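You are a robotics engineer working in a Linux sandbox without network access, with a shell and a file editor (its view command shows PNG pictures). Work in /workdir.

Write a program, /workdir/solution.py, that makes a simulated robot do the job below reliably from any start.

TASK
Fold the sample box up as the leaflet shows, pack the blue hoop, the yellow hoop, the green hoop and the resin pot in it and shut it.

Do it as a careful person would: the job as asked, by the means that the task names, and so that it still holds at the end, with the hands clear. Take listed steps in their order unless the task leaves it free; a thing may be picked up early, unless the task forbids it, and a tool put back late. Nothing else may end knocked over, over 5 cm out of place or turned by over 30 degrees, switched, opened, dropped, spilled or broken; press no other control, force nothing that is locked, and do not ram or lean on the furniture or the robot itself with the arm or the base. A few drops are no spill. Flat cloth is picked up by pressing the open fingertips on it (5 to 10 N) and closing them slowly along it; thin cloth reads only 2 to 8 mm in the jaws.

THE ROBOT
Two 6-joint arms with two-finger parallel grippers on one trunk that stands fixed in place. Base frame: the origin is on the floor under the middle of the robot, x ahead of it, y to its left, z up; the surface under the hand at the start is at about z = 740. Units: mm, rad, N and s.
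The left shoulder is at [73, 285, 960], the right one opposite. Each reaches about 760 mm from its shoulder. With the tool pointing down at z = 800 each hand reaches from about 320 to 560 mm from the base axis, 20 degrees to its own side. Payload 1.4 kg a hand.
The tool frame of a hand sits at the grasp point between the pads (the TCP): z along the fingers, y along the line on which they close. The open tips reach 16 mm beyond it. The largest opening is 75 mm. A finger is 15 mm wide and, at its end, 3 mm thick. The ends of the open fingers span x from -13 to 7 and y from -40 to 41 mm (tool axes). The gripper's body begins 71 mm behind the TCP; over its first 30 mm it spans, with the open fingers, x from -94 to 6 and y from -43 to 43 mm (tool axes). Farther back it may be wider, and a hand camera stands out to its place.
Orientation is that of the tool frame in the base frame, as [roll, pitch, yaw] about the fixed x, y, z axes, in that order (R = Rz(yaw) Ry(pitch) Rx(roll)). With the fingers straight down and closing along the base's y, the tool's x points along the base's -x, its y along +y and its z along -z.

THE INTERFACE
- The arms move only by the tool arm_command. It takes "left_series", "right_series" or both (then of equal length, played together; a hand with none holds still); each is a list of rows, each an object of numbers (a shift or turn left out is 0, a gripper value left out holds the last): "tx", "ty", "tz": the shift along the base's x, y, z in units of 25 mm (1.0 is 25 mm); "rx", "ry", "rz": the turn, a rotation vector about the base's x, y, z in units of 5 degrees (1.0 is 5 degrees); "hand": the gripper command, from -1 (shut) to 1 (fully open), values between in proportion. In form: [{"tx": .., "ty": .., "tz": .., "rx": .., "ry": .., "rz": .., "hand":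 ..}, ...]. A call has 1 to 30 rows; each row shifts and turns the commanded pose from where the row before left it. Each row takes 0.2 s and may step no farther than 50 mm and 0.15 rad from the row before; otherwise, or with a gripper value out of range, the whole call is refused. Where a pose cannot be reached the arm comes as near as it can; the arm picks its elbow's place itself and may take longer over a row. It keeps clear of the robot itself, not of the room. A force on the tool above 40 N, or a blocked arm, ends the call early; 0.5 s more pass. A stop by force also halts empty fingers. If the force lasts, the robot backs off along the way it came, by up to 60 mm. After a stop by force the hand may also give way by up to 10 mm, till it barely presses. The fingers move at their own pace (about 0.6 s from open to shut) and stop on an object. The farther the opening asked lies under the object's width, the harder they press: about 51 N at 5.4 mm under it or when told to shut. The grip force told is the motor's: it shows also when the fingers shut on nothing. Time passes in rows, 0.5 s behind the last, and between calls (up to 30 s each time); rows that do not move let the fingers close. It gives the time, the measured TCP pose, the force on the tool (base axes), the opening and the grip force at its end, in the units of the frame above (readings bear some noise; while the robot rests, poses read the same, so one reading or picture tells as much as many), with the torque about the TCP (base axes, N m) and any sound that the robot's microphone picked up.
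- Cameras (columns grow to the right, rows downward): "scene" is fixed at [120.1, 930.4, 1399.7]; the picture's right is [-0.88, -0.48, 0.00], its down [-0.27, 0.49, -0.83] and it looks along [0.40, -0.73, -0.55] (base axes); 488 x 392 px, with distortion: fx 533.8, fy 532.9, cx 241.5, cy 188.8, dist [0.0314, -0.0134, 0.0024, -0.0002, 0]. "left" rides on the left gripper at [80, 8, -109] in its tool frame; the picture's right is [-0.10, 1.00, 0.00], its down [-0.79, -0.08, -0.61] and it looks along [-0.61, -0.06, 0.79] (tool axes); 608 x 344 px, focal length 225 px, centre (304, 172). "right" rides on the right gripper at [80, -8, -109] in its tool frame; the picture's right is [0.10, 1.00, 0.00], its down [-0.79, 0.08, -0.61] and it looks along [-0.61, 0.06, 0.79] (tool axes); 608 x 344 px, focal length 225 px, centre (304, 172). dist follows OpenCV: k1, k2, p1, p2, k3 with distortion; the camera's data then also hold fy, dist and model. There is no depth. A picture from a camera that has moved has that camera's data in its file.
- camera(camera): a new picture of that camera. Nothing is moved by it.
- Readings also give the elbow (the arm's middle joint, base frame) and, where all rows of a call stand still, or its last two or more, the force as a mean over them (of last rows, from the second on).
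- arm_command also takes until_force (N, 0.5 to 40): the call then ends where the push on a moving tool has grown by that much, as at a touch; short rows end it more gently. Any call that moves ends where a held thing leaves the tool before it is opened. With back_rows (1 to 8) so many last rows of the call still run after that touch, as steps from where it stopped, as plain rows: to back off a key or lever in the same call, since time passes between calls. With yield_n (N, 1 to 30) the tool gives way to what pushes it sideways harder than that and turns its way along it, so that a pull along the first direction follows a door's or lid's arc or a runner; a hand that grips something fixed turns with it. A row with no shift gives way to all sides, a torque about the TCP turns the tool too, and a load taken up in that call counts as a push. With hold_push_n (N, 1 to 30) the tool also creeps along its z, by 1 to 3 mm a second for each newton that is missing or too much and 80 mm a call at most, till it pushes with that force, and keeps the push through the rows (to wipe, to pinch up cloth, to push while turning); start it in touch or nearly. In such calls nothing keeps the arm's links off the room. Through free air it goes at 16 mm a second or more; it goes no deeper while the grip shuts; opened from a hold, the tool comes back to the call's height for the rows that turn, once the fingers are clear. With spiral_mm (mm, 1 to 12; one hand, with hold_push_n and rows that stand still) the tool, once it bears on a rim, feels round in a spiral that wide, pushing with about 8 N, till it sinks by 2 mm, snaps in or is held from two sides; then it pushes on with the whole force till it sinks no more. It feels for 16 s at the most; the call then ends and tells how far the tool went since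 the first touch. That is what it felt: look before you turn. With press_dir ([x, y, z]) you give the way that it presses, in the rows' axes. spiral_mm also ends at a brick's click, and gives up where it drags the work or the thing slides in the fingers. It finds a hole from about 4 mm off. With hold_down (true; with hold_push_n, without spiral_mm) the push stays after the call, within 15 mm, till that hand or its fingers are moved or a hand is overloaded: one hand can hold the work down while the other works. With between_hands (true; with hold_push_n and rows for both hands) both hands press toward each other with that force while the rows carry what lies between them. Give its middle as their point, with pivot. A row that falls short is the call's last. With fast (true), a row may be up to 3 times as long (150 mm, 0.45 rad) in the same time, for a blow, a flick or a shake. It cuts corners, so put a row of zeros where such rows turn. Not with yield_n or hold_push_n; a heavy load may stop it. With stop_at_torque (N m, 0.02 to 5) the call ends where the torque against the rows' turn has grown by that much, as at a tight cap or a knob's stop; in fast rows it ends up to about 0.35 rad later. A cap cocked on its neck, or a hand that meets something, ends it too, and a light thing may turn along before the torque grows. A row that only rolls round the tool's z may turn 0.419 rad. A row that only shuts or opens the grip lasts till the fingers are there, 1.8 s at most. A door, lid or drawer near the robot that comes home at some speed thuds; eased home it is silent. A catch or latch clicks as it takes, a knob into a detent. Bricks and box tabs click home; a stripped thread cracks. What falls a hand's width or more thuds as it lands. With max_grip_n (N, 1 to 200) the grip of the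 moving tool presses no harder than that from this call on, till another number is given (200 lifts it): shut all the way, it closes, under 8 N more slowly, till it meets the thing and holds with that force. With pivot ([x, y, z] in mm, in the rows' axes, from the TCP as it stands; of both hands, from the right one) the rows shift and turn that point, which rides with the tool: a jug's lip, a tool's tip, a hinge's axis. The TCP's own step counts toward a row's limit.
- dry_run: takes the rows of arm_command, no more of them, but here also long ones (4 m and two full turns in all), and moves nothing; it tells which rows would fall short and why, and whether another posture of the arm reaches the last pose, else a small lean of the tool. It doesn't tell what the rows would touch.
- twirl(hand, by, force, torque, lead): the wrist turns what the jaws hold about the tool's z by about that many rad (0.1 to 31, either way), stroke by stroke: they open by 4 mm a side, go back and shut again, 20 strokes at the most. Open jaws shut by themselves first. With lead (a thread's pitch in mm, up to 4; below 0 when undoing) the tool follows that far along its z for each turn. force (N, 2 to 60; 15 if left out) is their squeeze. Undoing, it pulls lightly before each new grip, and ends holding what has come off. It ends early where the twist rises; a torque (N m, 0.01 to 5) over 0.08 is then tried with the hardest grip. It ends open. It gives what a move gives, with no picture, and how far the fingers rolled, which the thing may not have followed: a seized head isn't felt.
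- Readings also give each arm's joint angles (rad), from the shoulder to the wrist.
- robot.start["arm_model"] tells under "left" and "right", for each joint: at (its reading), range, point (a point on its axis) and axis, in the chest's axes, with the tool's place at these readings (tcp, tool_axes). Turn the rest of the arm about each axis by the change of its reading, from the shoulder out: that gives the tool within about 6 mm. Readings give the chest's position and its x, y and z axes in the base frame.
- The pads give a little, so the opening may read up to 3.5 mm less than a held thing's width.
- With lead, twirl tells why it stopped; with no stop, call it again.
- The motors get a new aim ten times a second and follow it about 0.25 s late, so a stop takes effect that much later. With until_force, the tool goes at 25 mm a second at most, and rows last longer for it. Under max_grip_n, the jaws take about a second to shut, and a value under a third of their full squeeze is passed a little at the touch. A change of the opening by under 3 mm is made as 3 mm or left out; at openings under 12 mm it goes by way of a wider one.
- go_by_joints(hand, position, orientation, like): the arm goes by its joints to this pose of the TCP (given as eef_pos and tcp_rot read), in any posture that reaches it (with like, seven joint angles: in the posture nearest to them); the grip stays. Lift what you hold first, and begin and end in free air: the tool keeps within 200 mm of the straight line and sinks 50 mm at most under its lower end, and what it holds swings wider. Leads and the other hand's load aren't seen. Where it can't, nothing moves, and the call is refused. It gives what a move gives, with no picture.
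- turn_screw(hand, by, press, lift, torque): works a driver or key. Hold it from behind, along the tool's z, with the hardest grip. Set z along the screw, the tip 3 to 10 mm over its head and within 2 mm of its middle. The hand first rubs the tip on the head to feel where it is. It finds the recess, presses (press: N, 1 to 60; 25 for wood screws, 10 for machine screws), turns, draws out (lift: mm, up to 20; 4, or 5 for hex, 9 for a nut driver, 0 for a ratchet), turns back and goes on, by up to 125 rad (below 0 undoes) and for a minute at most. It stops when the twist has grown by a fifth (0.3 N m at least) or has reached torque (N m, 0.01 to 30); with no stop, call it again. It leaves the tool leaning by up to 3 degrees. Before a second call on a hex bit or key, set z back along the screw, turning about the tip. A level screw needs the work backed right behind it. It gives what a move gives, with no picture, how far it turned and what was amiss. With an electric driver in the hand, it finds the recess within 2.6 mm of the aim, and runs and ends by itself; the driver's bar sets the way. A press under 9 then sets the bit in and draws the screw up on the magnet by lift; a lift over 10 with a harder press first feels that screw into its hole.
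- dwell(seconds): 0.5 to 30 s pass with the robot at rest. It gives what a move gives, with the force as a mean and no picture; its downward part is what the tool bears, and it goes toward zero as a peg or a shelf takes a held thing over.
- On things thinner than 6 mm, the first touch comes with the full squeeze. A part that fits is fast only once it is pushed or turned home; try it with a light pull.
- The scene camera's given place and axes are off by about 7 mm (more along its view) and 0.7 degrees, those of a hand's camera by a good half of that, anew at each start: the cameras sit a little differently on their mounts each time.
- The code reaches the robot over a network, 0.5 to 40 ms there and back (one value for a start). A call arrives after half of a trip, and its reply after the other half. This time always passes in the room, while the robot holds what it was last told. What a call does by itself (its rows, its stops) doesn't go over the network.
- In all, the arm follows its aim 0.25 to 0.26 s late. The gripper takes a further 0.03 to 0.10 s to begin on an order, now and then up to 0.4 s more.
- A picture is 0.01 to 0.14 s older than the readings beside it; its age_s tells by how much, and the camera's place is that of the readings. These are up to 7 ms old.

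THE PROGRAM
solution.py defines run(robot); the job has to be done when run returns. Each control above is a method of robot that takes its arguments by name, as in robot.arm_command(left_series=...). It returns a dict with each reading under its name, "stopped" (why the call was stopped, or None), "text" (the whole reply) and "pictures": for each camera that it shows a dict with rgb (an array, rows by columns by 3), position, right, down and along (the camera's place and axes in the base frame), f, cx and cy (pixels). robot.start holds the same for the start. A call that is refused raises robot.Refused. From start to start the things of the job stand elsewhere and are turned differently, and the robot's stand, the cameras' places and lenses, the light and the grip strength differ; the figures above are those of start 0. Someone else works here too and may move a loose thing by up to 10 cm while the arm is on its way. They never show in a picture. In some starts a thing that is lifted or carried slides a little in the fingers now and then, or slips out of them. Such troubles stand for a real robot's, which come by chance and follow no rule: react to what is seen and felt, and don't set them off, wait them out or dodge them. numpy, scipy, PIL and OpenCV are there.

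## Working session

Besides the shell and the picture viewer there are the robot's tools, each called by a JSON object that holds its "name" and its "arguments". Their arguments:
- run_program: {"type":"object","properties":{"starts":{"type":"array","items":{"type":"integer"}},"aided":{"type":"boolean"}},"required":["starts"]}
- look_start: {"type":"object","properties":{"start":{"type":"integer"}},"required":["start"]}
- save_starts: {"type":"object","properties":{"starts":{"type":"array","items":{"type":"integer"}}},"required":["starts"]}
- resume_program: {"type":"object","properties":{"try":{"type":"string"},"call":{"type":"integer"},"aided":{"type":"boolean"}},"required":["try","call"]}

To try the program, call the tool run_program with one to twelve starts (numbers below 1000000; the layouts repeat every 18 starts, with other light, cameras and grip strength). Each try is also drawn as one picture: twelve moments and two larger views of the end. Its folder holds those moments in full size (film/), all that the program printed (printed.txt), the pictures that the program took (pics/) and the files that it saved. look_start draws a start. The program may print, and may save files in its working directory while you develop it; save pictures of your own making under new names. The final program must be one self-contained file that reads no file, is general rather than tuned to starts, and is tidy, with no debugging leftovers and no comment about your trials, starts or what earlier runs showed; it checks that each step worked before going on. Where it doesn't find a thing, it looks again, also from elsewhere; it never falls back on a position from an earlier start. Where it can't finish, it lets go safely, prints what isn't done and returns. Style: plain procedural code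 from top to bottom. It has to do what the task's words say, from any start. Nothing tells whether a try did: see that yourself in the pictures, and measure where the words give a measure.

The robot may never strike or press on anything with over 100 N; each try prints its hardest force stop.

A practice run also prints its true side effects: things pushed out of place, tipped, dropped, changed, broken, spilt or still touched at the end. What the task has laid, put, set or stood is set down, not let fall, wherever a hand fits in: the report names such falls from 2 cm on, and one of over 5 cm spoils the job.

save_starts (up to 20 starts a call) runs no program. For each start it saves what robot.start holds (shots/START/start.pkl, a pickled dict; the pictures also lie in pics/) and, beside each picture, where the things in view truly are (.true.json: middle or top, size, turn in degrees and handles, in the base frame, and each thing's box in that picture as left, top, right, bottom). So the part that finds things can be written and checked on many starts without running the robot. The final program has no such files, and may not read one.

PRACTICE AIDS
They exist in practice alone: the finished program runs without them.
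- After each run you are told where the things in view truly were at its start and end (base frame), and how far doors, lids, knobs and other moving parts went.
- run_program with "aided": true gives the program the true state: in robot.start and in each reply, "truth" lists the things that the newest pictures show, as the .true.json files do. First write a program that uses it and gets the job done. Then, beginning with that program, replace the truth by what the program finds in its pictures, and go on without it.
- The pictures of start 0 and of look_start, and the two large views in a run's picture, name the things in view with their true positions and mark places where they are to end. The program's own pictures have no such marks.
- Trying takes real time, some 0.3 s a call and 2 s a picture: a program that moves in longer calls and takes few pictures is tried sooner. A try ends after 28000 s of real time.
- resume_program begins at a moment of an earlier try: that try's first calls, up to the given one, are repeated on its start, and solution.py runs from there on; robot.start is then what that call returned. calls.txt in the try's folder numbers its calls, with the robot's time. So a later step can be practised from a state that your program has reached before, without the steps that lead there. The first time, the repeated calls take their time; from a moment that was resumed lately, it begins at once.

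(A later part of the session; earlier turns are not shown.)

```bash
cd /workdir; cat src/p1.py
```

```text
"""Folds a mailer box from its flat blank, packs three hoops and a pot in it and shuts it.

Lengths are in mm, forces in N, joint angles in rad and all other angles in degrees. The hands' ways are
given in the box's frame: its origin lies on the table under the middle of the box's floor, u points from
the front wall to the lid, v to the left and z up. A waypoint is (fingertip, tool axes[, push[, opening]]).
"""
import contextlib
import itertools
import re

import cv2
import numpy as np
from scipy.ndimage import map_coordinates
from scipy.optimize import least_squares
from scipy.spatial.distance import cdist
from scipy.spatial.transform import Rotation

DEG = np.pi / 180
U, V, UP = np.eye(3)
ZERO = np.zeros(3)
DOWN = np.diag([-1., 1, -1])
TABLE = 740
HANDS = ('left', 'right')
OTHER = {'left': 'right', 'right': 'left'}
SIDE = {'left': 1, 'right': -1}

state = {}


# ---------------------------------------------------------------- geometry

def vec(*values):
    return np.array(values, float)


def unit(vector):
    return vector / np.linalg.norm(vector, axis=-1, keepdims=True)


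def sin(angle):
    return np.sin(angle * DEG)


def cos(angle):
    return np.cos(angle * DEG)


def lean(component):
    """The angle between a unit vector and the plane from which it has this component."""
    return abs(np.arcsin(np.clip(component, -1, 1))) / DEG


def spin(vector):
    """The rotation matrix of a rotation vector in degrees."""
    return Rotation.from_rotvec(vector * DEG).as_matrix()


def spin_of(matrix):
    return Rotation.from_matrix(matrix).as_rotvec() / DEG


def ray(out, angle):
    """The level direction out, raised by the angle."""
    return out * cos(angle) + UP * sin(angle)


def axes_of(closing, along=-UP):
    """Tool axes with the fingers along one direction and closing along another."""
    return np.array([np.cross(closing, along), closing, along]).T


# ---------------------------------------------------------------- the arms

LOW = vec(-2.583, -1.536, .035, -1.536, .035, -2.059)
HIGH = vec(3.019, 2.059, 3.054, 1.536, 3.107, 2.059)
LINKS = vec(20, 264, np.hypot(245, 60), 74)
BEND = np.arctan2(60, 245)
LEAST, MOST = LOW + vec(.03, .03, BEND + .17, .03, .03, .03), HIGH - .03
CUFF_TO_TCP = vec(44, 0, 166.4)
TIP = vec(2.5, 0, 16)
JOINT_LAG = vec(.03, .25, .17, .72, .75, .65) * DEG
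JOINT_STIFFNESS = vec(250, 250, 220, 18, 14, 9) * 1000
CAMERA_PLACE = {hand: vec(80, 7.8 * SIDE[hand], -109.2) for hand in HANDS}
CAMERA_AXES = {hand: spin(spin_of(vec((-.097 * s, -.787, -.609), (.995, -.077 * s, -.06 * s), (0, -.612, .791))))
               for hand, s in SIDE.items()}


def arm_points(hand, q):
    """Shoulder, elbow, wrist and cuff for joint angles of shape (..., 6)."""
    pitch = np.cumsum(q[..., :4] * vec(0, 1, 1, 1), -1) + vec(np.pi / 2, 0, -BEND, 0)
    out, up = np.cumsum(LINKS * np.sin(pitch), -1), np.cumsum(LINKS * np.cos(pitch), -1)
    yaw = -SIDE[hand] * q[..., :1]
    return np.stack([60 + out * np.cos(yaw), 300 * SIDE[hand] + out * np.sin(yaw), 960 + up], -1)


def forward(hand, q):
    """The TCP's pose for these joint angles."""
    s = -SIDE[hand]
    cuff = Rotation.from_euler('ZYX', np.stack([s * q[..., 0], q[..., 1:4].sum(-1), s * (q[..., 4] - np.pi / 2)], -1))
    axes = (cuff * Rotation.from_rotvec(s * q[..., 5:] * UP)).as_matrix()
    return arm_points(hand, q)[..., 3, :] + axes @ CUFF_TO_TCP, axes


def inverse(hand, tcp, axes):
    """The joint angles for poses of the TCP."""
    s = -SIDE[hand]
    cuff = tcp - axes @ CUFF_TO_TCP - vec(60, -300 * s, 960)
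    yaw = np.arctan2(cuff[..., 1], cuff[..., 0])
    ahead = np.cos(yaw)[..., None] * axes[..., 0, :] + np.sin(yaw)[..., None] * axes[..., 1, :]
    aside = np.cos(yaw)[..., None] * axes[..., 1, :] - np.sin(yaw)[..., None] * axes[..., 0, :]
    pitch = np.arctan2(ahead[..., 2], axes[..., 2, 2]) % (2 * np.pi)
    swing = -np.arcsin(np.clip(aside[..., 2], -1, 1))
    along = np.sin(pitch) * ahead[..., 0] + np.cos(pitch) * axes[..., 2, 0]
    roll = np.arctan2(np.cos(swing) * aside[..., 0] + np.sin(swing) * along,
                      np.cos(pitch) * ahead[..., 0] - np.sin(pitch) * axes[..., 2, 0])
    out = np.hypot(cuff[..., 0], cuff[..., 1]) - LINKS[0] - LINKS[3] * np.sin(pitch)
    up = cuff[..., 2] - LINKS[3] * np.cos(pitch)
    upper, fore = LINKS[1:3]
    elbow = np.arccos(np.clip((out ** 2 + up ** 2 - upper ** 2 - fore ** 2) / (2 * upper * fore), -1, 1))
    shoulder = np.arctan2(out, up) - np.arctan2(fore * np.sin(elbow), upper + fore * np.cos(elbow))
    return np.stack([s * yaw, shoulder, elbow + BEND, pitch - shoulder - elbow - BEND, np.pi / 2 + s * swing,
                     s * roll], -1)


def sag(q):
    """How far gravity bends the joints beyond their readings."""
    fore, pitch = q[1] + q[2] - BEND, q[1:4].sum()
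    return DEG * vec(0, 0, -.7 * np.sin(fore), .75 * np.sin(pitch) * np.sin(q[4]), .3 * np.cos(pitch) * np.cos(q[4]), 0)


def true_tool(hand, q, errors):
    """Where the TCP truly is. The errors are those of the joints (6), the base (3) and the camera's mount (6)."""
    tcp, axes = forward(hand, q + errors[:6] * DEG + sag(q))
    return tcp + errors[6:9], axes


def true_camera(hand, q, errors):
    tcp, axes = true_tool(hand, q, errors)
    return tcp + axes @ (CAMERA_PLACE[hand] + errors[12:]), axes @ spin(errors[9:12]) @ CAMERA_AXES[hand]


def fingertip(hand, q):
    """The fingertip's true pose in the base frame at these joint readings."""
    tcp, axes = true_tool(hand, q, state['errors'][hand])
    return tcp + axes @ TIP, axes


def joints_for(hand, tip, axes):
    """The joint readings for such a pose; out of reach, the fingertip keeps its place rather than its attitude."""
    def miss(q):
        place, turned = fingertip(hand, q)
        return np.r_[place - tip, .5 * spin_of(turned @ axes.T)]

    errors = state['errors'][hand]
    q = inverse(hand, tip - axes @ TIP - errors[6:9], axes) - errors[:6] * DEG
    q = q - sag(q - sag(q))
    if (q > LEAST).all() and (q < MOST).all() and q[2] + errors[2] * DEG > BEND + .05:
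        return q
    return least_squares(miss, np.clip(q, LEAST + .001, MOST - .001), bounds=(LEAST, MOST), max_nfev=12).x


def joint_torques(hand, q, push):
    """The joint torques with which the fingertip exerts this force and torque."""
    tcp, axes = forward(hand, q + np.vstack([np.zeros(6), np.eye(6) * 1e-5]))
    tip = tcp + axes @ TIP
    return np.c_[tip[1:] - tip[0], spin_of(axes[1:] @ axes[0].T) * DEG] @ push / 1e-5


# ---------------------------------------------------------------- moving

def to_base(point, axes):
    origin, frame = state['box']
    return origin + frame @ point, frame @ axes


def to_box(point, axes):
    origin, frame = state['box']
    return (point - origin) @ frame, frame.T @ axes


def reading(hand):
    reply = state['reply']
    return vec(*reply[hand + '_eef_pos']), Rotation.from_euler('xyz', reply[hand + '_tcp_rot']).as_matrix()


def opening_of(hand):
    return state['reply'][hand + '_opening']


def measured(hand):
    return fingertip(hand, inverse(hand, *reading(hand)))


def where(hand):
    return to_box(*measured(hand))


def aim_of(hand):
    return to_box(*state[hand]['aim'])


def restart(hand):
    """Takes the measured pose as the commanded one, as the robot does after a stop."""
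    state[hand] = {'command': reading(hand), 'aim': measured(hand), 'push': np.zeros(6), 'lag': np.zeros(6)}


def command(**arguments):
    reply = state['reply'] = state['robot'].arm_command(**arguments)
    if re.search(r'heard.*click', reply['text']):
        note_lock()
    return reply


def gripper_value(opening):
    return float(np.clip(opening / 37.5 - 1, -1, 1))


def grip(hand, opening, force=200):
    """Opens or shuts the fingers and gives the opening they come to."""
    command(**{hand + '_series': [{'hand': gripper_value(opening)}]}, max_grip_n=force)
    return opening_of(hand)


def subdivide(hand, way, step, turn):
    """Cuts a way into small steps in the base frame."""
    (tip, axes), push, opening = state[hand]['aim'], state[hand]['push'], opening_of(hand)
    steps = []
    for point in way:
        new_tip, new_axes = to_base(*point[:2])
        new_push = np.r_[point[2] if len(point) > 2 else ZERO, ZERO][:6]
        new_push = (new_push.reshape(2, 3) @ state['box'][1].T).ravel()
        new_opening = point[3] if len(point) > 3 else opening
        twist = spin_of(new_axes @ axes.T)
        count = 1 + int(max(np.linalg.norm(new_tip - tip) / step, np.linalg.norm(twist) / turn,
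                            np.linalg.norm((new_push - push)[:3]) / 4))
        for k in np.arange(1, count + 1) / count:
            steps.append((tip + (new_tip - tip) * k, spin(twist * k) @ axes, push + (new_push - push) * k,
                          opening + (new_opening - opening) * k if len(point) > 3 else None))
        tip, axes, push, opening = new_tip, new_axes, new_push, new_opening
    return steps


def row_for(hand, tip, axes, push, opening):
    """The next row. It leads the soft joints by their friction and by what the push bends them."""
    arm = state[hand]
    q = joints_for(hand, tip, axes)
    arm['lag'] = np.clip(arm['lag'] + (q - joints_for(hand, *arm['aim'])) / (.25 * DEG), -1, 1)
    q = q + JOINT_LAG * arm['lag'] + joint_torques(hand, q, push) / JOINT_STIFFNESS
    tcp, turned = forward(hand, np.clip(q, LOW + vec(0, 0, BEND, 0, 0, 0) + .005, HIGH - .005))
    shift, twist = tcp - arm['command'][0], spin_of(turned @ arm['command'][1].T)
    scale = 1 / max(1, np.linalg.norm(shift) / 49, np.linalg.norm(twist) / 8.4)
    arm.update(command=(arm['command'][0] + shift * scale, spin(twist * scale) @ arm['command'][1]),
               aim=(tip, axes), push=push)
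    row = dict(zip(('tx', 'ty', 'tz', 'rx', 'ry', 'rz'), map(float, np.r_[shift / 25, twist / 5] * scale)))
    return row if opening is None else dict(row, hand=gripper_value(opening))


def drive(ways, step=25, turn=5.2, opening=None, settle=False, **options):
    """Moves one hand or both along their ways, and raises an error where they are held up.

    An opening is asked for in the first row. With settle the way ends in free air, and what the joints fall
    short there is made up for from then on.
    """
    steps = {hand: subdivide(hand, way, step, turn) for hand, way in ways.items()}
    count, done, shortfalls = max(map(len, steps.values())), 0, 0
    while done < count:
        series = {}
        for hand in ways:
            points = (steps[hand] + steps[hand][-1:] * count)[done:min(count, done + 30)]
            series[hand + '_series'] = rows = [row_for(hand, *point) for point in points]
            if opening is not None and not done:
                rows[0]['hand'] = gripper_value(opening)
        reply = command(**series, **options)
        stop = reply['stopped'] or ''
        short = [hand for hand in ways if hand + ' hand out of reach' in reply['text']]
        missed = max([np.linalg.norm(reading(hand)[0] - state[hand]['command'][0]) for hand in short], default=0)
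        for hand in HANDS:
            if hand in ways and "row's line" in stop:
                state[hand]['command'][0][2], state[hand]['aim'][0][2] = reading(hand)[0][2], measured(hand)[0][2]
            elif stop and (hand in ways or hand + ' hand' in stop) or hand in short:
                restart(hand)
            elif stop:
                renew_push(hand)
        released = re.search(r'row (\d+).*left the tool', stop)
        last_row = released or re.search(r'hand out of reach\D*(\d+)', reply['text'])
        shortfalls += missed > 30
        if 'as was asked' in stop:
            return
        if shortfalls > 2 or stop and not released and "row's line" not in stop:
            raise RuntimeError(f'the arm was held up ({stop or "out of reach"})')
        done += max(1, int(last_row[1])) if last_row else 30
        if missed > 30:
            done = min(done, count - 1)
    for hand in ways if settle else ():
        make_up(hand)


def make_up(hand):
    """Makes up for what a hand in free air is off its aim, once it has come to rest."""
    wanted, told = forward(hand, joints_for(hand, *state[hand]['aim'])), state[hand]['command']
    read = wanted
    for _ in range(5):
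        before, read = read, reading(hand)
        if np.linalg.norm(read[0] - before[0]) < (14 if before is wanted else 3):
            break
        state['reply'] = state['robot'].dwell(seconds=.7)
    state[hand]['command'] = (told[0] + .7 * (read[0] - wanted[0]), spin(.7 * spin_of(read[1] @ wanted[1].T)) @ told[1])


def go(hand, way, **options):
    drive({hand: way}, **options)


def renew_push(hand):
    """Makes a resting hand press again where a stop of the other one has ended its push."""
    push = state[hand]['push'][:3]
    if push @ (push / 2 + state['reply'][hand + '_wrist_force']) > 0:
        restart(hand)
        go(hand, [(*where(hand), push @ state['box'][1])])


def parking_pose(hand):
    return to_box(vec(300, 330 * SIDE[hand], 930), DOWN)


def joint_way(hand, goal, detour):
    """The poses of a way by the joints that bends toward the parking pose and is never under its lower end."""
    start = aim_of(hand)
    first, last, parked = (joints_for(hand, *to_base(*pose)) for pose in (start, goal, parking_pose(hand)))
    shares = np.linspace(0, 1, 41)[:, None]
    straight = first + (last - first) * shares
    joints = straight + detour * np.sin(np.pi * shares) * (parked - straight)
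    tcp, axes = forward(hand, joints)
    pace = np.max([abs(np.diff(joints, axis=0)).max(1) / .11, np.linalg.norm(np.diff(tcp, axis=0), axis=1) / 35,
                   np.linalg.norm(spin_of(axes[1:] @ axes[:-1].swapaxes(1, 2)), axis=1) / 6.5], 0)
    pace, way = np.r_[0, np.cumsum(pace)], []
    for share in np.linspace(0, pace[-1], int(pace[-1]) + 2)[1:-1]:
        tip, axes = to_box(*fingertip(hand, vec(*[np.interp(share, pace, column) for column in joints.T])))
        way.append((vec(tip[0], tip[1], max(tip[2], min(start[0][2], goal[0][2]))), axes))
    return way + [goal]


def travel(hand, tip, axes, opening=None):
    """Goes by the joints to a pose in free air, round the other arm."""
    def gap(way):
        own = room_taken(hand, way, 75)
        return (cdist(own[:, :3], other[:, :3]) - own[:, 3:] - other[:, 3]).min()

    other = room_taken(OTHER[hand], [aim_of(OTHER[hand])], opening_of(OTHER[hand]))
    enough = min(30, gap([aim_of(hand), (tip, axes)]) - 3)
    ways = []
    for swing, tuck in sorted(itertools.product((0, .3, -.3, .6, -.6, 1), (0, .3, .6, 1)), key=np.linalg.norm):
        ways.append(joint_way(hand, (tip, axes), vec(swing, tuck, tuck, tuck, tuck, 0)))
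        if gap(ways[-1]) >= enough:
            break
    way = max(ways, key=gap)
    options = {} if opening is None else {'opening': opening, 'max_grip_n': 200}
    go(hand, way, step=45, turn=8, settle=True, **options)


def rise(hand, height):
    tip, axes = aim_of(hand)
    if tip[2] < height - 20:
        go(hand, [(vec(tip[0], tip[1], height), axes)])


def hover(hand, tip, axes, opening=None, height=75):
    """Brings the hand over a pose, above the walls of the box."""
    rise(hand, min(height, 75))
    travel(hand, vec(tip[0], tip[1], height), axes, opening)


def park(hand):
    """Takes the hand out of the other's way."""
    if np.linalg.norm(aim_of(hand)[0] - parking_pose(hand)[0]) > 30:
        rise(hand, 110)
        travel(hand, *parking_pose(hand))


def touch(hand, tip, axes):
    """Lowers the fingertip until it meets something and gives how far above this pose that was."""
    go(hand, [(tip + UP * 8, axes)], step=15, settle=True)
    go(hand, [(tip - UP * 6, axes)], step=3, until_force=3)
    return where(hand)[0][2] - tip[2]


def let_go(hand, height=75):
    """Takes a pressing fingertip off, straight up from where it has got to."""
    tip, axes = where(hand)
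    go(hand, [(tip + UP * 5, axes), (vec(tip[0], tip[1], height), axes)], step=15, settle=True)


def draw_back(hand):
    """Sets down what the fingers hold, opens them a little and draws them back along themselves."""
    tip, axes = where(hand)
    if opening_of(hand) > 14 and state['reply'][hand + '_grip_force'] > 4:
        go(hand, [(tip * (1, 1, 0), axes)], step=5, until_force=3)
    tip, axes = where(hand)
    if tip[2] < 70:
        grip(hand, opening_of(hand) + 12)
        go(hand, [(tip + unit(UP - axes[:, 2]) * (85 - tip[2]), axes)], step=12, settle=True)


def withdraw():
    """Takes both hands off the work and parks them; one that the other holds up goes second."""
    for move in (draw_back, park):
        for hand in sorted(HANDS, key=lambda hand: -where(hand)[0][2]) * 2:
            if np.linalg.norm(state[hand]['command'][0] - reading(hand)[0]) > 60:
                restart(hand)
            with contextlib.suppress(RuntimeError):
                move(hand)


# ---------------------------------------------------------------- choosing a way

TIP_CORNERS = vec((-4.5, -2, 0), (-4.5, 2, 0), (4, -2, 0), (4, 2, 0))
STIFF_LINE = unit(CUFF_TO_TCP + TIP)
GRID_ORIGIN, GRID_STEP, GRID_SIZE = vec(0, -500, 700), 10, (80, 100, 65)
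ATTITUDES = np.array([spin(vec(sin(way), -cos(way), 0) * tilt) @ spin(UP * roll) @ DOWN
                      for tilt in range(0, 61, 5)
                      for way in np.linspace(0, 360, max(1, int(sin(tilt) * 72)), endpoint=False)
                      for roll in range(0, 360, 10)])


def overhang(axes, direction):
    """How far the end of the shut fingers stands out from the fingertip in this direction."""
    return (TIP_CORNERS @ axes.T @ direction).max()


def hand_spheres(opening):
    """Spheres (x, y, z, radius) that fill the fingers, the gripper and its camera, from the fingertip."""
    spheres = []
    for back in (8, 18, 30, 44, 58, 72, 87):
        radius = 1 + .1 * back
        spheres += [(x, s * (opening / 2 + radius), 16 - back, radius) for s in (1, -1)
                    for x in np.linspace(6.5 - radius, radius - 2 - .95 * back, 2 + back // 22)]
    spheres += [(x, y, -88, 18) for x in (-78, -44, -10) for y in (-36, 0, 36)]
    spheres += [(-44, 0, -120, 36), (-44, 0, -166, 36), (80, 0, -109, 22), (50, 0, -115, 12), (22, 0, -118, 12)]
    return vec(*spheres) - np.r_[TIP, 0]


def postures(hand, tips, axes, opening=None):
    """For poses in the box's frame: how far the joints are from their limits, or the arm's spheres."""
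    (origin, frame), errors = state['box'], state['errors'][hand]
    tips, axes = origin + tips @ frame.T, frame @ axes
    q = inverse(hand, tips - axes @ TIP - errors[6:9], axes) - errors[:6] * DEG
    if opening is None:
        return np.minimum(np.minimum(q - LOW, HIGH - q).min(-1), (q[..., 2] - BEND) / 2 - .1)
    shape, joints = hand_spheres(opening), arm_points(hand, q) + errors[6:9]
    share = np.maximum(0, 1 - abs(np.r_[0:1:.2, 1:2:1 / 6, 2, 2.5][:, None] - np.arange(4)))
    wrist, cuff = joints[..., 2:3, :], joints[..., 3:, :]
    across_arm = np.cross(UP, joints[..., :1, :] - vec(60, 300 * SIDE[hand], 960) - errors[6:9])
    motor = cuff + unit(np.cross(cuff - wrist, across_arm)) * vec([38], [74])
    centres = np.concatenate([tips[..., None, :] + shape[:, :3] @ axes.swapaxes(-1, -2), share @ joints, motor], -2)
    radii = np.r_[shape[:, 3], [38] * (len(share) - 2), 48, 42, 34, 34]
    return np.concatenate([centres, np.broadcast_to(radii[:, None], centres.shape[:-1] + (1,))], -1)


def room_taken(hand, way, opening=0):
    """The spheres that the arm fills along a way."""
    return postures(hand, vec(*[p[0] for p in way]), vec(*[p[1] for p in way]), opening).reshape(-1, 4)


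def obstacles(*spheres):
    """A grid of the distances from these spheres, up to 90 mm."""
    grid = np.full(GRID_SIZE, 90.)
    for *centre, radius in np.vstack(spheres):
        cell, reach = (centre - GRID_ORIGIN) / GRID_STEP, (radius + 90) / GRID_STEP
        window = tuple(map(slice, *np.clip([cell - reach, cell + reach + 1], 0, GRID_SIZE).astype(int)))
        x, y, z = ((index - middle) ** 2 for index, middle in zip(np.ogrid[window], cell))
        grid[window] = np.minimum(grid[window], np.sqrt(x + y + z) * GRID_STEP - radius)
    return grid


def cheapest(hand, tips, axes, costs, avoid=None, opening=0, margin=.15, room=15):
    """Of n ways, as tips (n, k, 3) and axes (n, k, 3, 3), the cheapest: its cost and its index.

    Coming near a joint limit, the table, the robot's stand or the obstacles to avoid adds to the cost.
    """
    shape = (len(costs), max(tips.shape[-2], axes.shape[-3]), 3)
    tips, axes = np.broadcast_to(tips, shape), np.broadcast_to(axes, shape + (3,))
    spare = postures(hand, tips, axes).min(1)
    costs = costs + 300 * np.maximum(0, margin - spare) + 1000 * (spare < 0)
    best = (np.inf, 0)
    for some in np.array_split(np.argsort(costs), 1 + len(costs) // 100):
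        if costs[some[0]] > best[0]:
            break
        spheres = postures(hand, tips[some], axes[some], opening).reshape(len(some), -1, 4)
        x, _, z, radius = spheres.transpose(2, 0, 1)
        gaps = np.minimum(z - TABLE, np.hypot(np.maximum(0, x - 170), np.maximum(0, z - 852)))
        gaps = np.where(radius > 9.9, gaps, np.inf)
        if avoid is not None:
            cells = ((spheres[..., :3] - GRID_ORIGIN) / GRID_STEP).transpose(2, 0, 1)
            gaps = np.minimum(gaps, map_coordinates(avoid, cells, order=1, cval=90))
        gaps = (gaps - radius).min(1)
        total = costs[some] + 2 * np.maximum(0, room - gaps) + 3 * np.maximum(0, 8 - gaps)
        best = min(best, (total.min(), some[total.argmin()]))
    return best


def choose(hands, options, make_way, cost, **limits):
    """Tries the hands with every combination of options; gives the best's cost, hand, options and way."""
    combinations = list(itertools.product(*options))
    ways = [make_way(*combination) for combination in combinations]
    tips, axes = (vec(*[[point[i] for point in way] for way in ways]) for i in (0, 1))
    costs = vec(*[cost(*combination) for combination in combinations])
    (total, index), hand = min((cheapest(hand, tips, axes, costs, **limits), hand) for hand in hands)
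    return total, hand, combinations[index], ways[index]
```

```bash
cd /workdir; cat src/p3.py src/p4.py
```

```text
# ---------------------------------------------------------------- folding a flat panel up

def rest_angle(angle):
    """The angle to which a crease springs back after a fold to this one."""
    return .583 * (angle - 14.6)


def panel_length(name):
    _, crease, out, corners = PANELS[name]
    return ((corners - crease) @ out).max() + (panel_length('inner wall') if name == 'wall top' else 0)


def compass_pose(name, stance, inset, opening, roll, press=0, height=0):
    """The waypoint with the inner fingertip inset from a panel's crease and the hand rolled inward about it."""
    (_, crease, out, _), (side, slant, offset) = PANELS[name], stance
    inner = crease - out * inset + np.cross(UP, out) * offset + UP * (CARD / 2 + height + 2 * sin(max(roll, 0)))
    axes = axes_of(side * ray(out, roll), ray(out, roll - 90)) @ spin(-V * slant)
    tip = inner + ray(out, roll) * opening / 2 - axes[:, 0] * 4 * np.sign(slant)
    return tip, axes, np.r_[-UP * press, np.cross(inner - tip, -UP * press) * np.interp(roll, (-2, 4), (.3, 1))]


def compass_arc(length, inset, start, goal, most=38):
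    """Rows of (panel's angle, hand's roll, opening) in which the outer finger takes a panel toward the goal."""
    rows, roll, half = [], np.interp(start, (40, 55), (-2.6, 3)), CARD / 2
    for angle in np.arange(start, max(start + 5, goal) + .1):
        x, z = inset + length * cos(angle), length * sin(angle) - half
        if not rows:
            depth = z * cos(roll) - x * sin(roll)
        sticking = (np.arctan2(z, x) - np.arcsin(min(1, depth / np.hypot(x, z)))) / DEG
        on_face = np.arctan2(.68 * length * sin(angle) - half * cos(angle) - half,
                             inset + .68 * length * cos(angle) + half * sin(angle)) / DEG
        if sticking > most and angle - most < 55:
            break
        if rows and angle < 100:
            roll = min(most, max(roll, sticking, min(roll + 2, angle - 60)))
        elif rows:
            roll = min(most, np.clip(on_face, roll - 1, roll + 1))
        edge = x * cos(roll) + z * sin(roll)
        if edge < 3:
            break
        rows.append((angle, roll, edge + half * sin(angle - roll) if angle < 90 + roll else
                     (inset * sin(angle) + half * (1 + cos(angle))) / sin(angle - roll)))
    return vec(*rows)


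def compass_plan(name, goal):
    """The inset and the arc of the next pass over a panel."""
    length, start = panel_length(name), max(0, state['angles'][name])
    inset = min(length + 6, 67 - length * cos(start)) if start > 10 else 7
    return inset, compass_arc(length, inset, start, min(goal, 82 if start < 30 else 132 if inset < length - 9 else 180))


def compass_pass(hand, name, stance, inset, arc):
    """Presses the inner fingertip on the card while the outer finger folds the panel, and lets it spring back."""
    def pose(opening, roll, press=0):
        return compass_pose(name, stance, inset, opening, roll, press, height)

    def bite(angle, roll):
        return np.interp(angle - roll, (50, 65), (1, 0))

    (start, roll, opening), height, slack = arc[0], 0, 0
    rest = max(start, rest_angle(arc[-1, 0]))
    wide = min(75, opening + 9)
    tip, axes, _ = pose(wide, roll)
    travel(hand, tip - axes[:, 2] * 55, axes, wide)
    height = touch(hand, tip, axes)
    expect({name: start if height > 6 else rest})
    if height > 6:
        return let_go(hand)
    go(hand, [pose(wide, roll, 13)])
    if start < 45:
        go(hand, [pose(opening + 2, roll, 13)], opening=25, max_grip_n=10)
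        slack = grip(hand, 25, 10) - opening
    pace = np.maximum(abs(np.diff(arc[:, 1])) / np.where(arc[1:, 1] < 3, 1.2, 3.5), abs(np.diff(arc[:, 2])) / 3.1)
    pace = np.r_[0, np.cumsum(pace)]
    rows = vec(*[np.interp(np.linspace(0, pace[-1], int(pace[-1]) + 2), pace, column) for column in arc.T]).T
    for part in np.array_split(rows, min(len(rows), max(3, len(rows) // 6))):
        way = [(*pose(opening + slack * bite(angle, roll), roll, 19), opening + (slack - 3) * bite(angle, roll))
               for angle, roll, opening in part]
        go(hand, way, step=9, max_grip_n=10 if part[0, 0] - part[0, 1] < 55 else 22)
        if bite(*part[-1, :2]) == 1:
            slack = opening_of(hand) - part[-1, 2]
    back = [(opening + slack * bite(angle, roll), roll) for angle, roll, opening in rows[::-1] if angle > rest + 3]
    go(hand, [(*pose(opening, roll, 12), opening) for opening, roll in back], step=9, max_grip_n=200)
    wide = min(75, back[-1][0] + 8)
    tip, axes, push = pose(wide, back[-1][1], 6)
    go(hand, [(tip, axes, push, wide), (tip - axes[:, 2] * 5, axes), (tip - axes[:, 2] * 50, axes)], step=12,
       settle=True)


def plan_fold(name):
    """The hand and the stance for a pass over a panel."""
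    def trial(*stance):
        return [compass_pose(name, stance, *pose) for pose in
                ((7, 65, -2.5), (20, 55, 38), (45, 25, 38), (70, 55, 25, 0, 40), (7, 65, 0, 0, 72), (70, 75, 5, 0, 145))]

    offsets = (0,) if name == 'wall top' or 'wing' in name else (-30, 0, 30)
    return choose(HANDS, [(1, -1), range(-15, 36, 5), offsets], trial,
                  lambda side, slant, offset: abs(slant - 14) * .4 + abs(offset) * .2, opening=70)[1:3]


def fold(name, goal, enough):
    """Folds a panel in passes as far as the goal, until it stays at an angle that is enough."""
    planned_at = np.full(3, np.inf)
    for _ in range(11):
        if state['angles'][name] >= enough and name not in state['doubtful']:
            return
        if np.linalg.norm(box_pose() - planned_at) > 30:
            (hand, stance), planned_at = plan_fold(name), box_pose()
        park(OTHER[hand])
        hover(hand, *compass_pose(name, stance, 70, 75, 5)[:2], 75, 150)
        observe(hand)
        if state['angles'][name] < enough:
            compass_pass(hand, name, stance, *compass_plan(name, goal))
    raise RuntimeError(f'the {name} does not stay up')


def raise_sides():
    """Raises the left side, draws the blank by it from the board if that is too near, and raises the right one."""
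    fold('left side', 132, 58)
    gap = board_gap(box_pose(), vec(*[(u, -135, 0) for u in range(-40, 41, 10)]))
    if gap < 22 and state['angles']['right side'] < 30:
        carry(route(box_pose() + (0, 32 - gap, 0)))
    fold('right side', 132, 58)


def raise_wings_and_flap():
    for name, goal, enough in (('left lid wing', 176, 89), ('right lid wing', 176, 89), ('lid flap', 110, 47)):
        fold(name, goal, enough)
        bring_lid_within_reach(2.2)


# ---------------------------------------------------------------- sliding the box

def rim_points():
    poses = panel_poses(state['angles'])
    return np.vstack([poses[name][0] + points @ poses[name][1].T for name, (points, _) in RIMS.items()])


def route(*places):
    """Places (x, y, yaw) in small steps from where the box is through the given ones."""
    stops = [box_pose()]
    for place in places:
        stops += list(np.linspace(stops[-1], place, 2 + int((abs(place - stops[-1]) / (25, 25, 10)).max()))[1:])
    return stops


def board_gap(place, points):
    """How far these points of the box are from the board with the box at this place."""
    x, y, yaw = state['board']
    local = (vec(place[0] - x, place[1] - y, 0) + points @ spin(UP * place[2]).T) @ spin(UP * yaw)
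    beyond = (abs(local) - BOARD)[:, :2]
    return (np.linalg.norm(np.maximum(beyond, 0), axis=1) + np.minimum(beyond.max(1), 0)).min()


def clear_route(nearest, *places):
    """The route through places (x, yaw), at the least y from the nearest on that keeps the box off the board."""
    points = rim_points()
    room = min(18, board_gap(box_pose(), points) - 1)
    for y in range(nearest, 300, 5):
        stops = route(*[vec(x, y, yaw) for x, yaw in places])
        if min(board_gap(stop, points) for stop in stops) >= room and board_gap(stops[-1], points) >= 18:
            return stops
    raise RuntimeError('there is no room to slide the box')


def carry(stops):
    """Pinches a side wall and slides the box along a route."""
    def pinch_way(side, u, flip, slant):
        tip, axes = vec(u, side * (86.5 + splay), 29), spin(V * slant) @ axes_of(V * flip)
        way = [(shift + turn @ tip, turn @ axes) for shift, turn in moves]
        return [(tip + UP * 50, axes), *way, (way[-1][0] + UP * 50, way[-1][1])]

    raised = {sign: state['angles'][side + ' side'] for side, sign in SIDE.items() if state['angles'][side + ' side'] > 45}
    splay = 20 * max(0, cos(min(raised.values())))
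    moves = [(to_box(vec(x, y, TABLE), DOWN)[0], spin(UP * (yaw - stops[0][2]))) for x, y, yaw in stops]
    _, hand, _, way = choose(HANDS, [raised, (-25, 0, 25), (1, -1), range(-30, 31, 10)], pinch_way,
                             lambda side, u, flip, slant: abs(slant) * .3 + abs(u) * .1, opening=36)
    park(OTHER[hand])
    hover(hand, *way[0], 40 + splay)
    go(hand, way[1:2], step=15)
    grip(hand, 0, 15)
    go(hand, way[2:-1], step=20, turn=7, settle=True)
    grip(hand, 36 + splay)
    go(hand, way[-1:])
    set_box(*stops[-1])
    survey(hand, U * 30, 330)


def slide_box(nearest, *places, slack=1):
    """Brings the box to the last of the places (x, yaw), by way of the others while it has yet to turn."""
    for _ in range(4):
        stops = clear_route(nearest, *(places if abs(box_pose()[2] - places[-1][1]) > 25 else places[-1:]))
        if (abs(stops[-1] - stops[0]) < vec(12, 20, 5) * slack).all():
            return
        carry(stops)
    raise RuntimeError('the box could not be brought within reach')


def bring_front_within_reach(slack=1):
    slide_box(70, (max(388, state['first x'] - 85), -8), slack=slack)


def bring_lid_within_reach(slack=1):
    near = max(280, state['first x'] - 70)
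    slide_box(-20, (near, 10), (near, 70), (max(365, state['first x'] - 80), 90), slack=slack)


# ---------------------------------------------------------------- holding

def holding_pose(hand, spots, avoid, swept=()):
    """The pose in which the shut fingers best press on one of the spots, clear of the walls and of where they swing."""
    walls = [(*to_base(point, DOWN)[0], -8) for point in (*rim_points()[::2], *swept) if point[2] > 30]
    costs = .5 * (90 - lean(ATTITUDES[:, 2] @ STIFF_LINE))
    some = np.argsort(costs)[:5000:2]
    tips, axes = np.repeat(spots, len(some), 0), np.tile(ATTITUDES[some], (len(spots), 1, 1))
    index = cheapest(hand, tips[:, None] + vec(ZERO, UP * 30), axes[:, None], np.tile(costs[some], len(spots)),
                     obstacles(avoid, *walls), margin=.2, room=36)[1]
    return tips[index] + UP * overhang(axes[index], -UP), axes[index]


def press(hand, tip, axes, force, height=75):
    """Sets the shut fingers on a spot and leaves them pressing there."""
    hover(hand, tip, axes, 0, height)
    touch(hand, tip, axes)
    go(hand, [(*aim_of(hand), -UP * force)])


def hold_box(hand, poses, spots, swept=()):
    """Brings a hand over the first of the poses that it is to pass, and holds the box clear of them with the other."""
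    first = (poses[0][0] * (1, 1, 0) + UP * 75, poses[0][1])
    spots = [spot for spot in spots if to_base(spot, DOWN)[0][0] > state['first x'] - 165]
    hold = holding_pose(OTHER[hand], spots, room_taken(hand, [first, *poses], 56), swept)
    park(OTHER[hand])
    hover(hand, *first, 50)
    press(OTHER[hand], *hold, 18)


def release_and_look(hand, target):
    let_go(OTHER[hand])
    survey(hand, target, 290)


# ---------------------------------------------------------------- the sides

def overbend_way(side, start, goal, flip, slant):
    """The way in which the shut fingers push a side wall over and down, inward."""
    way, out = [], V * side
    for angle in (start - 15, *np.linspace(start, goal, 14)):
        roll, inward = np.interp(angle, (70, 135), (-32, 0)), ray(out, angle + 90)
        axes = axes_of(flip * ray(out, roll), ray(out, roll - 90)) @ spin(-V * slant)
        tip = out * 86.5 + UP * CARD / 2 + 38 * ray(out, angle) - inward * (CARD / 2 + overhang(axes, inward))
        way.append((tip, axes, inward * np.interp(angle, (start, 135, 150), (0, 3, 18))))
    return [(way[0][0] - way[0][1][:, 2] * 45, way[0][1])] + way


def overbend(hand, goal):
    """Bends the hand's own side wall over as far as the goal, so that it springs back to upright."""
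    side, start = SIDE[hand], state['angles'][hand + ' side']
    way = choose([hand], [(1, -1), range(-15, 36, 5)], lambda *stance: overbend_way(side, start, goal, *stance),
                 lambda flip, slant: abs(slant - 10) * .4)[3]
    hold_box(hand, way[::3], [vec(u, -side * v, CARD) for u in (-35, 0, 35) for v in (0, 25, 50)])
    expect({hand + ' side': 85, hand + ' front ear': -36, hand + ' back ear': -36})
    go(hand, way[:2], step=15, settle=True, opening=0)
    for part in (way[2:11], way[11:]):
        go(hand, part, step=5)
    if where(hand)[0][2] < way[-1][0][2] - 9:
        let_go(hand)
    else:
        go(hand, [point[:2] for point in way[-2::-1]], step=9)
    release_and_look(hand, V * side * 40)


def set_sides_upright():
    bring_front_within_reach()
    for hand in HANDS:
        name = hand + ' side'
        for goal in (161, 163, 165):
            if state['angles'][name] < 78:
                fold(name, 132, 55)
                overbend(hand, goal)
        if state['angles'][name] < 78:
            raise RuntimeError(f'the {name} does not stay upright')


# ---------------------------------------------------------------- the ears

def ear_frame(side, end, angle):
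    """With a side at this angle: its ear's foot, and the ways up its crease, on along the side and inward."""
    return vec(end * 65.7, side * 86.5, CARD / 2), ray(V * side, angle), U * end, ray(V * side, angle + 90)


def twist_way(side, end, start, flip, slant, stop):
    """The way in which an ear, pinched by its faces, is turned inward with its side held upright."""
    way = []
    for angle in np.linspace(start, stop, 9):
        foot, up, flat, inward = ear_frame(side, end, np.interp(angle, (-5, 20), (90, 84)))
        out = flat * cos(angle) + inward * sin(angle)
        axes = spin(np.cross(out, up) * slant) @ axes_of(flip * np.cross(up, out), -up)
        way.append((foot + 22 * up + out * (38 + .3 * slant + 5 * axes[:, 0] @ out), axes))
    return way


def sweep_point(side, end, flip, slant, angle, opening, clear=0):
    """The waypoint with one open finger on the back of an ear and the other inside the side wall."""
    wall = 91 if clear < 0 else np.interp(angle, (20, 60, 120, 165), (84, 78, 80, 91))
    foot, up, flat, inward = ear_frame(side, end, wall)
    axes = spin(np.cross(U, up) * slant) @ axes_of(flip * inward, -up)
    blade = vec(*[(x, y * flip, -back) for back in (0, 15 / cos(slant)) for x in (-4.5 - .95 * back, 4)
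                  for y in (-1, 1 + .2 * back)]) @ axes.T
    blade -= np.outer(blade @ up, up)
    out, normal = flat * cos(angle) + inward * sin(angle), inward * cos(angle) - flat * sin(angle)
    weights = np.exp(blade @ (normal - .5 * out * (angle < 45)) / 2)
    contact = weights @ blade / weights.sum()
    tip = foot + 30 * up + 38 * out - contact - normal * (CARD / 2 + clear + ((blade - contact) @ normal).max())
    push = normal * angle / 50 if angle <= 120 else -flat * 3 * sin(angle)
    return tip - inward * (opening / 2 + 1), axes, push * (clear == 0), opening


def plan_twist(hand, end, start):
    return choose([hand], [(start, start + 13), (1, -1), range(-20, 31, 5), (45, 60, 75, 90)],
                  lambda *options: twist_way(SIDE[hand], end, *options),
                  lambda first, flip, slant, stop: abs(slant) * .3 + (first - stop + 130) * .4, opening=56)[3]


def plan_sweep(hand, end):
    def trial(*stance):
        way = [sweep_point(SIDE[hand], end, *stance, *step) for step in ((0, 56), (90, 56), (170, 12), (70, 44, -.1))]
        way.append((vec(way[2][0][0] * .7, SIDE[hand] * 58, 31), way[0][1]))
        return way + [(way[0][0] + UP * 45, way[0][1])]

    return choose([hand], [(1, -1), range(-10, 36, 5)], trial,
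                  lambda flip, slant: abs(slant - (24 if end < 0 else 10)) * .5, opening=56)[2:]


def twist_ear(hand, way):
    tip, axes = way[0]
    go(hand, [(tip - axes[:, 2] * 42, axes), (tip, axes)], step=15, settle=True, opening=56)
    grip(hand, 0, 25)
    go(hand, way[1:] + way[-2:-5:-1], step=6)
    grip(hand, 40)
    go(hand, [(way[-4][0] + UP * 55, way[-4][1])])


def sweep_ear(hand, side, *stance):
    stance = side, *stance
    tip, axes = sweep_point(*stance, 0, 56, 3)[:2]
    hover(hand, tip - axes[:, 2] * 40, axes, 56)
    go(hand, [(tip - axes[:, 2] * 35, axes), (tip, axes)], step=15, settle=True)
    go(hand, [sweep_point(*stance, angle, 56) for angle in range(15, 106, 15)], step=6)
    go(hand, [sweep_point(*stance, *step) for step in ((120, 45), (135, 36), (150, 27), (165, 17), (172, 12))], step=4)
    way = [sweep_point(*stance, *step, -.1) for step in ((150, 25), (135, 33), (120, 39), (100, 44), (70, 44))]
    go(hand, way, step=6)
    middle = way[0][0] * (.5, 0, 1)
    go(hand, [(way[-1][0] + UP * 30, axes), (middle + V * side * 76 + UP * 30, axes), (middle + V * side * 76, axes)], step=15)
    go(hand, [(middle + V * side * v, axes) for v in (58, 72)], step=3)
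    go(hand, [(middle + V * side * 72 + UP * 45, axes)], step=15)


def fold_ear(hand, name):
    """Twists an ear inward, if it stands out, and then bends it so far over that it springs back to square."""
    side, end, twist = SIDE[hand], 1 if 'back' in name else -1, None
    stance, poses = plan_sweep(hand, end)
    if state['angles'][name] <= 8:
        twist = plan_twist(hand, end, state['angles'][name])
        poses = [*twist[::2], *poses, (twist[-4][0] + UP * 55, twist[-4][1])]
    lengths = (0, 35) if state['locked'] else (0, 35, 93)
    hold_box(hand, poses, [vec(-end * u, -side * v, CARD) for u in lengths for v in (-15, 20, 50)])
    expect({name: 86})
    if twist:
        twist_ear(hand, twist)
    sweep_ear(hand, side, end, *stance)
    release_and_look(hand, vec(end * 50, side * 30, 0))


def fold_ears():
    bring_front_within_reach(1.5)
    for hand, end in itertools.product(HANDS, ('back', 'front')):
        name = f'{hand} {end} ear'
        for _ in range(4):
            if state['angles'][name] < 72:
                fold_ear(hand, name)
        if state['angles'][name] < 72:
            raise RuntimeError(f'the {name} does not stay folded')


def square_back_ears():
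    """Folds a back ear again where it stands out so far that it would block the back wall."""
    expect({hand + ' back ear': 86 for hand in HANDS})
    survey('left', U * 50, 290)
    for hand in HANDS * 2:
        if state['angles'][hand + ' back ear'] < 82.5:
            fold_ear(hand, hand + ' back ear')
```

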